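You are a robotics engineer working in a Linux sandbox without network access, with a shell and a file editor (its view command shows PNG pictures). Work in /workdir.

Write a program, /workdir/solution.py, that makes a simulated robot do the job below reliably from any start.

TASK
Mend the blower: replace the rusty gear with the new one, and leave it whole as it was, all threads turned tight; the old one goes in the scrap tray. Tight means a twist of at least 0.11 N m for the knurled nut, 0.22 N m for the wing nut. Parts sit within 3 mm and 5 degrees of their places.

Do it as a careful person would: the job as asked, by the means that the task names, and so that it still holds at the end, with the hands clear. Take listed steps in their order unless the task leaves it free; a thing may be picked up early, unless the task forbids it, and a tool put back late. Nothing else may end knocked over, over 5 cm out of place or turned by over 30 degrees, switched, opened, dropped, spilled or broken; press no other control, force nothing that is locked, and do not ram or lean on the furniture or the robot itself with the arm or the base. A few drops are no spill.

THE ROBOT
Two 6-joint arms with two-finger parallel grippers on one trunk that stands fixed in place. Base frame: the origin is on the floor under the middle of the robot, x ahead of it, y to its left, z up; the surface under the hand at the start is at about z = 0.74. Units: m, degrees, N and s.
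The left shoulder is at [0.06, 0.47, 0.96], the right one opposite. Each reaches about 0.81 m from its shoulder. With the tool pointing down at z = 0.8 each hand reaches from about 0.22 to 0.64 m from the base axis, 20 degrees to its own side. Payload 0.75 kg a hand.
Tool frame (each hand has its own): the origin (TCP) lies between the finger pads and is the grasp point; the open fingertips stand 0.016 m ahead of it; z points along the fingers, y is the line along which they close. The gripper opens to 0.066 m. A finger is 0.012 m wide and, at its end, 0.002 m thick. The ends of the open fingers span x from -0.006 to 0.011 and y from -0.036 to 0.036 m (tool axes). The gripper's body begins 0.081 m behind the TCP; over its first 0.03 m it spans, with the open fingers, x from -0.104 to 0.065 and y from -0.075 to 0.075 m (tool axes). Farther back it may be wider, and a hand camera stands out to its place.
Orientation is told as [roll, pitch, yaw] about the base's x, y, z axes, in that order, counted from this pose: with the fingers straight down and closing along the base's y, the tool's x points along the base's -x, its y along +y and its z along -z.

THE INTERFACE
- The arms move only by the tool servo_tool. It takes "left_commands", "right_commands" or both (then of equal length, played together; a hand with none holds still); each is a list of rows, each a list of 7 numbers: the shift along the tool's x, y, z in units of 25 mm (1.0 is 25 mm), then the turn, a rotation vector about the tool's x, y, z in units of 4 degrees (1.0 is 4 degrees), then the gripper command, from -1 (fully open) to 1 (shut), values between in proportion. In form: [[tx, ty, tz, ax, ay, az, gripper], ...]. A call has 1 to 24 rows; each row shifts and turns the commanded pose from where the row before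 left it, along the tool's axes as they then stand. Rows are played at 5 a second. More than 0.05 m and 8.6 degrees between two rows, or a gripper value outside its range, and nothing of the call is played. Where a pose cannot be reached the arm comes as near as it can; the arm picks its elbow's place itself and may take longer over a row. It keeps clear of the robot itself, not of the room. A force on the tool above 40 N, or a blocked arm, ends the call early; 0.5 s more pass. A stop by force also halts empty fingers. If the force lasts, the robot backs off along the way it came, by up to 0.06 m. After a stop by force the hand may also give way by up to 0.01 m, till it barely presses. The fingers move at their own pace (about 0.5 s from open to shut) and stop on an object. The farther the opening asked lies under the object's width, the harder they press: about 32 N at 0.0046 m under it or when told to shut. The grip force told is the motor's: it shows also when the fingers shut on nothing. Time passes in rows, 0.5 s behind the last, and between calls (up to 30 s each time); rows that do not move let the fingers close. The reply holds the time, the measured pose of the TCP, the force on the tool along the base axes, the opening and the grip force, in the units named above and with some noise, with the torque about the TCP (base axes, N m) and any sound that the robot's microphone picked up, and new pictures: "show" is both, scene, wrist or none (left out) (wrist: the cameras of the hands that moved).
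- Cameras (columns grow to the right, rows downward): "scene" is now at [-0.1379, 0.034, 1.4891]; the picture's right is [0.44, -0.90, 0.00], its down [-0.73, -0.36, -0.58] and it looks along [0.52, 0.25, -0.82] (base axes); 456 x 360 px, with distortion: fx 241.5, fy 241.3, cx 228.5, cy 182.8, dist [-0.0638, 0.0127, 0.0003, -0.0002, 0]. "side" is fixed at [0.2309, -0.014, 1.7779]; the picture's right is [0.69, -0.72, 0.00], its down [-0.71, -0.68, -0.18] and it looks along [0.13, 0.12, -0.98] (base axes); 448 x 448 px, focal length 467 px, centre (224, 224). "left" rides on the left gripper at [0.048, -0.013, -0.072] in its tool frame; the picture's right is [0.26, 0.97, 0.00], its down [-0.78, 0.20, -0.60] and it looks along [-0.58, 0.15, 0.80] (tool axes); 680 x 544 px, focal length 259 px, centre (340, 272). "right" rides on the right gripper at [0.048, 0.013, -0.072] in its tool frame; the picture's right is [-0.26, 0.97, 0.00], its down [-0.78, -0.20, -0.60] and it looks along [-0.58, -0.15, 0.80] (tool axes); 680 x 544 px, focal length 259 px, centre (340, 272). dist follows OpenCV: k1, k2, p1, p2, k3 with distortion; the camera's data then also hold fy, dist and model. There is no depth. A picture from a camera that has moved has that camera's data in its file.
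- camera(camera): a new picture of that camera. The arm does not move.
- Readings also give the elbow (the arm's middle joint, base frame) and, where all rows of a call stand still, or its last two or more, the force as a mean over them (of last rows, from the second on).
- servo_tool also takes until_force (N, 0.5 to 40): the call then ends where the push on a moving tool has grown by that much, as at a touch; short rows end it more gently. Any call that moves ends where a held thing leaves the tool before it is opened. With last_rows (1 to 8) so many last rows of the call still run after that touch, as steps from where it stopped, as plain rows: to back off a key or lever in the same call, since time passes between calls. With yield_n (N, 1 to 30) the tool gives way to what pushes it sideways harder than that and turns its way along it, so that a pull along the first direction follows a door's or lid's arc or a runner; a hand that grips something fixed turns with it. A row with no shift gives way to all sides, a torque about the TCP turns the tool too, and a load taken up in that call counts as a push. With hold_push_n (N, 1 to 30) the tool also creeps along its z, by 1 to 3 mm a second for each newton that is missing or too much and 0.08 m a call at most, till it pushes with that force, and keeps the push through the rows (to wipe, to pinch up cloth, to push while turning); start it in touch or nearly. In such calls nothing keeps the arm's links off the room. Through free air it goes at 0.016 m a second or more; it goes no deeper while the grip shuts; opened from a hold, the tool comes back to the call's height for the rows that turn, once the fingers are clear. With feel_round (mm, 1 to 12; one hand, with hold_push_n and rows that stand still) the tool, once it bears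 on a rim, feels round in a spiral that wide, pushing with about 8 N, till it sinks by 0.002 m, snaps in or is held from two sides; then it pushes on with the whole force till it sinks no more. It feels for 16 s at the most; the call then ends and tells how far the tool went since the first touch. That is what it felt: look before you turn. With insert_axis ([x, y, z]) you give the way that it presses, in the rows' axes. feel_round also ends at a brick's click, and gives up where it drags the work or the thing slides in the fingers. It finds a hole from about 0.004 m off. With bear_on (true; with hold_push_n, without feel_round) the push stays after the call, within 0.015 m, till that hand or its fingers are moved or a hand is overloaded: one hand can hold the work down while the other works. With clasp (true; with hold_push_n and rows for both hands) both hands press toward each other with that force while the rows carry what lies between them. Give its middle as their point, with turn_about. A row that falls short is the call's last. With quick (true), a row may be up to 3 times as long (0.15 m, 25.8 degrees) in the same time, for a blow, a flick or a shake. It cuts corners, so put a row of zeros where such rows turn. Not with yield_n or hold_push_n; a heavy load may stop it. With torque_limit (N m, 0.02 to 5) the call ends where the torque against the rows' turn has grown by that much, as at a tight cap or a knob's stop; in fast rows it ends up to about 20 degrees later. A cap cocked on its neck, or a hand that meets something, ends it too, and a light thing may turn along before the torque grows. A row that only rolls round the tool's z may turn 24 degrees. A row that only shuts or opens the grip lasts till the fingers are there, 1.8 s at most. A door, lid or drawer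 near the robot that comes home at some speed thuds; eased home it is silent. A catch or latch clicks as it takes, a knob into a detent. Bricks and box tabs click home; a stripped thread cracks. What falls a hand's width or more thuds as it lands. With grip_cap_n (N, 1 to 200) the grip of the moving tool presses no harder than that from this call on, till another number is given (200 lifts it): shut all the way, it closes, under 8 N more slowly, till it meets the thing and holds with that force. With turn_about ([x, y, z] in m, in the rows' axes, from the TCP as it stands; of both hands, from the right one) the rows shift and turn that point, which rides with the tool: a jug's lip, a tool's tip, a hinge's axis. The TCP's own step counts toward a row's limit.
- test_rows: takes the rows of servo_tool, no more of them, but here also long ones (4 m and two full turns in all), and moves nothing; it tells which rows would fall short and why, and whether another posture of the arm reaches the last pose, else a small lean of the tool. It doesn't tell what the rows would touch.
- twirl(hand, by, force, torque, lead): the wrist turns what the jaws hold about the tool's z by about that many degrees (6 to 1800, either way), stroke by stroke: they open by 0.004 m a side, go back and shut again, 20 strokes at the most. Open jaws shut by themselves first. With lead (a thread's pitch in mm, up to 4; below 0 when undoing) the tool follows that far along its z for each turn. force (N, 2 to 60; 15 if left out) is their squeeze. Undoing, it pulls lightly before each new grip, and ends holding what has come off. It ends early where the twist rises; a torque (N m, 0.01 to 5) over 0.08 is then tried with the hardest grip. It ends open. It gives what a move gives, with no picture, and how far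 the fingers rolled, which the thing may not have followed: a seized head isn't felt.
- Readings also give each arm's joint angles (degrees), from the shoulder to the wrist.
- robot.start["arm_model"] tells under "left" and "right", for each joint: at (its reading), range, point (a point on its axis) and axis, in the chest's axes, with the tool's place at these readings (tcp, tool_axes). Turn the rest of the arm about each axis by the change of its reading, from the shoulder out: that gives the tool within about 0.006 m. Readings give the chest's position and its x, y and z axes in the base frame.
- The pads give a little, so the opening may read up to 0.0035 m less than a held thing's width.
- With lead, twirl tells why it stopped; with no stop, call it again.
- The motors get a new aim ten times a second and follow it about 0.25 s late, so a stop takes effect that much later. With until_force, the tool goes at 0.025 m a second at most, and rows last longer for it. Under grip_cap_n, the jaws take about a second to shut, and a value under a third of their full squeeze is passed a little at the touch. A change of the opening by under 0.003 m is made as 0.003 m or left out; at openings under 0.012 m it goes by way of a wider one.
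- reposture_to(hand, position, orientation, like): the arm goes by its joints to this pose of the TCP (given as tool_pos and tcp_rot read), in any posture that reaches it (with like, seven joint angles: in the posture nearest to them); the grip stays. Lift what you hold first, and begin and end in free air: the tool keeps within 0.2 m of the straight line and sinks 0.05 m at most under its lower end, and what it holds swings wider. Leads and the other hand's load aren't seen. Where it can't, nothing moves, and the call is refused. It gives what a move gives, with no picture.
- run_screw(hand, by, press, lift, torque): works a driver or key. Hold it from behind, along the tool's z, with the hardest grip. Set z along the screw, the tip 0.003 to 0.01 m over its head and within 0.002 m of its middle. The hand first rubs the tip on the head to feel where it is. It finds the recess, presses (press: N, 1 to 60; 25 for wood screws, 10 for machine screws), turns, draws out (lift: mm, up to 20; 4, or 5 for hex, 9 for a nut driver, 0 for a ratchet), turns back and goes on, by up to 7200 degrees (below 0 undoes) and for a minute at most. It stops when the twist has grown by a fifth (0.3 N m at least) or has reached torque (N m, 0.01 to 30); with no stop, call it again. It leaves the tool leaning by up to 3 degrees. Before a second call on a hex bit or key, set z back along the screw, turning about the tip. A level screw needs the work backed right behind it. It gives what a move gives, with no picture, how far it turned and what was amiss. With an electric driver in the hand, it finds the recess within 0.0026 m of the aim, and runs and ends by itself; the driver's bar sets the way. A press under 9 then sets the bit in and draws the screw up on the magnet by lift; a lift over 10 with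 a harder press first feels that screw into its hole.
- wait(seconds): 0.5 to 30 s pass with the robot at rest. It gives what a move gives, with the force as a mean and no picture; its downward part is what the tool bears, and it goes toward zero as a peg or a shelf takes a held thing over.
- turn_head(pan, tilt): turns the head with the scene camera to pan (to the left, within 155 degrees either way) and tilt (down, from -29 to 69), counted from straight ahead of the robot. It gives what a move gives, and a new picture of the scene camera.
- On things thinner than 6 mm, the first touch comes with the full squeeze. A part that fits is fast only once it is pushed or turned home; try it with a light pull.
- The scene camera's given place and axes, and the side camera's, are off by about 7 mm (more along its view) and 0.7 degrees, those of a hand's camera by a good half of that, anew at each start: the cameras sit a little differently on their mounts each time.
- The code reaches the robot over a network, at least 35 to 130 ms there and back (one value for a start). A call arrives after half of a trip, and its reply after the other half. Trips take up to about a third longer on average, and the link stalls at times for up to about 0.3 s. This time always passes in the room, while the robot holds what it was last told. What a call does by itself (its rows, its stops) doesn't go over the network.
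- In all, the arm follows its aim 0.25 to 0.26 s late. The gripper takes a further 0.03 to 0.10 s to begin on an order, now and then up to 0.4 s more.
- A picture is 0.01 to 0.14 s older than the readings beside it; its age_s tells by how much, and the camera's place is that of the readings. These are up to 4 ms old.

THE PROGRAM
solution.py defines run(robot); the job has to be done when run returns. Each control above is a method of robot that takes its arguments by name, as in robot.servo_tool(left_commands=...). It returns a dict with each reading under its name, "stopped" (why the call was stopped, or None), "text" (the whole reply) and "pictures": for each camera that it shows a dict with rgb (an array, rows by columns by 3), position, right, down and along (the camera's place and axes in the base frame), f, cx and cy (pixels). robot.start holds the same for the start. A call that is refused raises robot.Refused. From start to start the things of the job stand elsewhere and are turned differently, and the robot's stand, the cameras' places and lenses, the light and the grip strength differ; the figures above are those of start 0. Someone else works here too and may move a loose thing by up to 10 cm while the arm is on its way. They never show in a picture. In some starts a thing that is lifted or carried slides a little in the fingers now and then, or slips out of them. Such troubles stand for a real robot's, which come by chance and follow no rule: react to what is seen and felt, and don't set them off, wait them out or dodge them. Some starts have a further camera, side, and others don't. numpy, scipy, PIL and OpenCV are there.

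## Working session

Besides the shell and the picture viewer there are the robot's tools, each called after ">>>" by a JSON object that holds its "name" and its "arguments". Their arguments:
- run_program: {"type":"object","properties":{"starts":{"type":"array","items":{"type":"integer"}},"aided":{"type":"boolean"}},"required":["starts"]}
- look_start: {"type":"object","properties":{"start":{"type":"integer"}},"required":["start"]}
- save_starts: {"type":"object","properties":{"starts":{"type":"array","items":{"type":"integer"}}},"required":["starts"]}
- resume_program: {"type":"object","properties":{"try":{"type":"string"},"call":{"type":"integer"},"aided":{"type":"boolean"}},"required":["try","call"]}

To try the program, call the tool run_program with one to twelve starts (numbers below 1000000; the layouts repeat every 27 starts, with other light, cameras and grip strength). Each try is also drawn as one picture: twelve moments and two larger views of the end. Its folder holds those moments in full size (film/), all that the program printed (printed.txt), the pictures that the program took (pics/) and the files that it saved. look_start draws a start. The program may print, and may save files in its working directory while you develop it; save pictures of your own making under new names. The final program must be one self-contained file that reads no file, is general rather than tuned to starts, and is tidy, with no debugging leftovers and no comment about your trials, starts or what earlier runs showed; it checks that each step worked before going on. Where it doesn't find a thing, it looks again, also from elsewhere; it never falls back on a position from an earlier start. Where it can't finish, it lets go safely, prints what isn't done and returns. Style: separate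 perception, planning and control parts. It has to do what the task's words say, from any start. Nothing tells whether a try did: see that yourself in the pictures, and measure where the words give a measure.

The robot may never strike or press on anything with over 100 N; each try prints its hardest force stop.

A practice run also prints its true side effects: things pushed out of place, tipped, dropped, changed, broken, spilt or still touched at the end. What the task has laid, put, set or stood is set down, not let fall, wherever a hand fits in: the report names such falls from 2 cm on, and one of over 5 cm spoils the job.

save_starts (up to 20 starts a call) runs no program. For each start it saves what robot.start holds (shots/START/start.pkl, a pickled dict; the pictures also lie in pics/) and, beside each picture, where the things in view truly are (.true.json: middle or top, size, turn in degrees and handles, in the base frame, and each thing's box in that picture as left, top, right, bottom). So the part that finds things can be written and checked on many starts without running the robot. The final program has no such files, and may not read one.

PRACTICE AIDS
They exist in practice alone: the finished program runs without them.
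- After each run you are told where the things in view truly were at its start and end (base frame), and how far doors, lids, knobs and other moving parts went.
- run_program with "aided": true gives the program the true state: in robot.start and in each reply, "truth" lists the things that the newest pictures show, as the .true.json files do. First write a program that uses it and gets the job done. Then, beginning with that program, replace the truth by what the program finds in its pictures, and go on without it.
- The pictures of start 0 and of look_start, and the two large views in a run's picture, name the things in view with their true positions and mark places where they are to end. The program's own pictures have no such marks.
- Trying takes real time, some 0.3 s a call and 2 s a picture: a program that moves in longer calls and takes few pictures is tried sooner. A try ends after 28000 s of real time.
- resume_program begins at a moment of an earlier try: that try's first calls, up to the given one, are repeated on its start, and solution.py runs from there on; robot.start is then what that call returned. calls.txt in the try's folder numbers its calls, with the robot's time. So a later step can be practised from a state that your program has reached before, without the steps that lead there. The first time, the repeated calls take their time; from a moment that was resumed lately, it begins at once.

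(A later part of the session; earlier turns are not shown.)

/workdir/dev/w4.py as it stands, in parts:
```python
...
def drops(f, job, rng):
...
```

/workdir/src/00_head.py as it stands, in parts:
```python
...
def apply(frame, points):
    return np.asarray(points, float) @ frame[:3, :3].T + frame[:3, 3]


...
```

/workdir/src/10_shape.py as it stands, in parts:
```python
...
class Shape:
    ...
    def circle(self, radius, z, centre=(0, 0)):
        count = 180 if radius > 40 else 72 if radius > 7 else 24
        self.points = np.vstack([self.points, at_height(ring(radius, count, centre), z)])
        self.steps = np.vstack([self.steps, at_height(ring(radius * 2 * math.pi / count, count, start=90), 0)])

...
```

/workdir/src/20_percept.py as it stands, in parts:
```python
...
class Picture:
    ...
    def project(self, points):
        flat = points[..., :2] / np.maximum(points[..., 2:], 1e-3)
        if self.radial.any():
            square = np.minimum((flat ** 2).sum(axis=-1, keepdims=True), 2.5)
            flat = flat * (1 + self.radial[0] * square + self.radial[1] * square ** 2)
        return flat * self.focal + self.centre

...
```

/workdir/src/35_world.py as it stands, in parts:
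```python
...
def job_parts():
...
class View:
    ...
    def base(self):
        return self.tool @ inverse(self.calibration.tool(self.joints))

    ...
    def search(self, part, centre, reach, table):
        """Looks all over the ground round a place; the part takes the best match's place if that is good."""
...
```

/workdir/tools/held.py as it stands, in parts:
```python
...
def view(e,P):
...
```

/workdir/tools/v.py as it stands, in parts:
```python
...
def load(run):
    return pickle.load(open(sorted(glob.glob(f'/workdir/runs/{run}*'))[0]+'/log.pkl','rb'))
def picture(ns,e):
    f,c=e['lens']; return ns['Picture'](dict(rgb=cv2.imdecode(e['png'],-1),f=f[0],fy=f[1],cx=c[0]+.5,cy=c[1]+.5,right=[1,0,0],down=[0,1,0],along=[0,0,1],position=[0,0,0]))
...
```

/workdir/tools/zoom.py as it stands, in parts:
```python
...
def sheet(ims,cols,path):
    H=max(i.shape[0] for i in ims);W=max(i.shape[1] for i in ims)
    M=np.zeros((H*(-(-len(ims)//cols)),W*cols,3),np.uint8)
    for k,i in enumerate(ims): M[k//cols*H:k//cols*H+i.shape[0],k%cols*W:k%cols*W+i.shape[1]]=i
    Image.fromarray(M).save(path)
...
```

```bash
cd /workdir; cat out/s0.txt out/s1.txt | sort -k2,2 -k1,1n; ps aux | grep srch | head
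```

```text
 2 bridge t 11 z21 0.57 e   5 v | 0.58 e   5 v | 0.54 e  11 v 9.3s
 9 bridge t180 z 4 0.74 e   4 v | 0.70 e  10 v | 0.71 e   5 v 8.7s
16 bridge t  0 z 3 0.68 e   6 v | 0.59 e   7 v | 0.65 e   2 v 10.2s
24 bridge t 90 z18 0.55 e   3 v | 0.45 e   6 v | 0.53 e   5 v 10.3s
34 bridge t147 z13 0.56 e   2 v | 0.65 e   4 v | 0.60 e   2 v 9.0s
41 bridge t  0 z 3 0.82 e   1 v | 0.80 e   1 v | 0.77 e   1 v 8.7s
48 bridge t180 z 3 0.67 e   1 v | 0.58 e  11 v | 0.65 e   7 v 8.6s
 6 crank  t 87 z14 0.63 e   1 v | 0.64 e   1 v | 0.61 e   1 v 6.0s
13 crank  t  0 z29 0.71 e   2 v | 0.67 e   3 v | 0.66 e   2 v 6.7s
20 crank  t 87 z14 0.67 e   4 v | 0.73 e   4 v | 0.61 e   4 v 7.0s
31 crank  t 87 z15 0.34 e 245 - | 0.55 e   7 v | 0.57 e   7 v 6.9s
38 crank  t  0 z28 0.71 e   3 v | 0.63 e   4 v | 0.75 e   3 v 6.1s
 0 inner  t 97 z 7 0.60 e   3 v | 0.61 e   1 v | 0.61 e   1 v 8.8s
 7 inner  t 16 z14 0.55 e   5 v | 0.50 e   1 v | 0.51 e   3 v 8.0s
14 inner  t114 z 6 0.49 e 180 v | 0.49 e 157 v | 0.48 e 245 v 8.5s
22 inner  t101 z 6 0.63 e   3 v | 0.64 e   3 v | 0.43 e 114 v 9.5s
29 inner  t101 z 7 0.66 e   2 v | 0.63 e   2 v | 0.51 e 281 - 9.2s
32 inner  t101 z 6 0.63 e   2 v | 0.46 e 218 - | 0.69 e   4 v 7.6s
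39 inner  t  0 z11 0.59 e   3 v | 0.53 e   2 v | 0.56 e   3 v 7.8s
46 inner  t101 z 6 0.60 e   4 - | 0.65 e   4 - | 0.66 e   4 - 7.7s
52 inner  t114 z 6 0.32 e   3 v | 0.34 e   3 v | 0.27 e  -1 v 7.9s
21 knurl  t 10 z59 0.55 e   3 v | 0.61 e   2 v | 0.60 e   1 v 4.2s
28 knurl  t  0 z 7 0.73 e   1 v | 0.75 e   1 v | 0.71 e   1 v 4.0s
45 knurl  t  0 z58 0.67 e   3 v | 0.67 e   1 v | 0.67 e   2 v 3.6s
57 knurl  t180 z 8 0.70 e   2 v | 0.75 e   3 v | 0.72 e   2 v 3.2s
 5 new    t127 z15 0.63 e   1 v | 0.69 e   1 v | 0.70 e   1 v 6.0s
12 new    t  4 z68 0.71 e   4 v | 0.74 e   3 v | 0.73 e   4 v 6.5s
19 new    t  0 z65 0.59 e   1 v | 0.61 e   1 v | 0.59 e   1 v 6.4s
27 new    t 99 z23 0.56 e   4 - | 0.45 e   4 - | 0.48 e   4 - 6.9s
30 new    t  0 z17 0.75 e   4 v | 0.79 e   8 v | 0.77 e   3 v 5.7s
37 new    t 27 z26 0.66 e   7 v | 0.63 e   5 v | 0.66 e   7 v 5.6s
44 new    t  0 z17 0.08 e  -1 - | 0.74 e   1 v | 0.53 e  34 - 5.6s
51 new    t126 z15 0.68 e   3 v | 0.61 e   3 v | 0.65 e   3 v 5.6s
 1 outer  t  0 z11 0.62 e 128 v | 0.60 e   2 v | 0.58 e   2 v 8.7s
 8 outer  t 96 z58 0.63 e   4 v | 0.64 e   4 v | 0.65 e   3 v 8.0s
15 outer  t101 z 6 0.66 e   1 v | 0.66 e   1 v | 0.71 e   1 v 8.6s
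23 outer  t114 z 6 0.67 e   3 v | 0.62 e 186 v | 0.62 e   3 v 9.1s
33 outer  t 17 z13 0.60 e   1 v | 0.60 e   2 v | 0.57 e   1 v 7.6s
40 outer  t114 z 6 0.62 e 176 v | 0.53 e 179 v | 0.54 e 176 v 7.9s
47 outer  t  0 z61 0.53 e   1 v | 0.54 e 174 v | 0.47 e 153 v 7.5s
53 outer  t  0 z11 0.50 e   4 v | 0.44 e   1 v | 0.44 e   2 v 7.8s
59 outer  t 87 z 9 0.56 e 116 v | 0.62 e 116 v | 0.61 e 116 v 7.8s
 4 rusty  t 11 z20 0.58 e   3 v | 0.58 e   2 v | 0.58 e   4 v 5.9s
11 rusty  t  0 z17 0.64 e   2 v | 0.66 e   5 v | 0.64 e   4 v 6.2s
18 rusty  t 20 z30 0.43 e  28 - | 0.57 e   2 v | 0.48 e  19 v 6.7s
26 rusty  t127 z15 0.49 e  15 v | 0.53 e   3 v | 0.56 e   2 v 6.9s
36 rusty  t  0 z65 0.58 e   2 v | 0.58 e   2 v | 0.59 e   2 v 5.7s
43 rusty  t126 z16 0.54 e   4 v | 0.55 e   4 v | 0.56 e  16 v 5.8s
50 rusty  t112 z20 0.55 e  22 v | 0.57 e   2 v | 0.54 e  19 v 5.1s
 3 wheel  t  8 z36 0.72 e   4 v | 0.71 e  14 v | 0.72 e  13 v 3.5s
10 wheel  t 13 z40 0.79 e   2 v | 0.68 e   2 v | 0.78 e   2 v 3.9s
17 wheel  t110 z18 0.49 e  10 v | 0.54 e  10 v | 0.32 e 324 - 3.8s
25 wheel  t110 z18 0.58 e   5 v | 0.69 e  12 v | 0.62 e  21 v 4.1s
35 wheel  t 11 z38 0.79 e   6 v | 0.77 e   6 v | 0.79 e   8 v 3.3s
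42 wheel  t  0 z33 0.72 e   6 v | 0.72 e   9 v | 0.76 e   9 v 3.3s
49 wheel  t103 z21 0.71 e   1 v | 0.70 e   1 v | 0.73 e   1 v 3.3s
55 wheel  t 86 z31 0.45 e   9 v | 0.39 e 219 v | 0.39 e  21 v 3.2s
agent     9697  0.0  0.0   4320  2680 ?        S    16:51   0:00 grep srch
```

```bash
cd /workdir; kill -- -$(cat /tmp/bash_jobs.1000/3204ee2c3f8f/pid); cat > /tmp/a.py <<'E'
import sys,time; sys.path.insert(0,'/workdir/tools')
from held import *
D=pickle.load(open('out/drops.pkl','rb')); P=job_parts(); ims=[]
for n,j in [(14,0),(40,0),(59,0),(47,1),(23,1),(52,0)]:
    d=D[n]; c=np.array(d['truth'][0][0])*1000
    v=view(d['views'][j],P); part=P[d['name']]; part.tipped=True; part.place=None
    ok=v.search(part,d['frame'][:3,3],210,None); part.tipped=False
    im=v.picture.rgb.astype(np.uint8).copy()
    cv2.circle(im,tuple(v.picture.project(apply(v.base,c)).astype(int)),22,(0,255,0),1)
    if ok: cv2.circle(im,tuple(v.picture.project(apply(v.base@part.place,part.middle)).astype(int)),22,(255,0,0),2)
    ims.append(im)
sheet(ims,3,'out/a.png')
E
python /tmp/a.py
```

```text
(no output)
```

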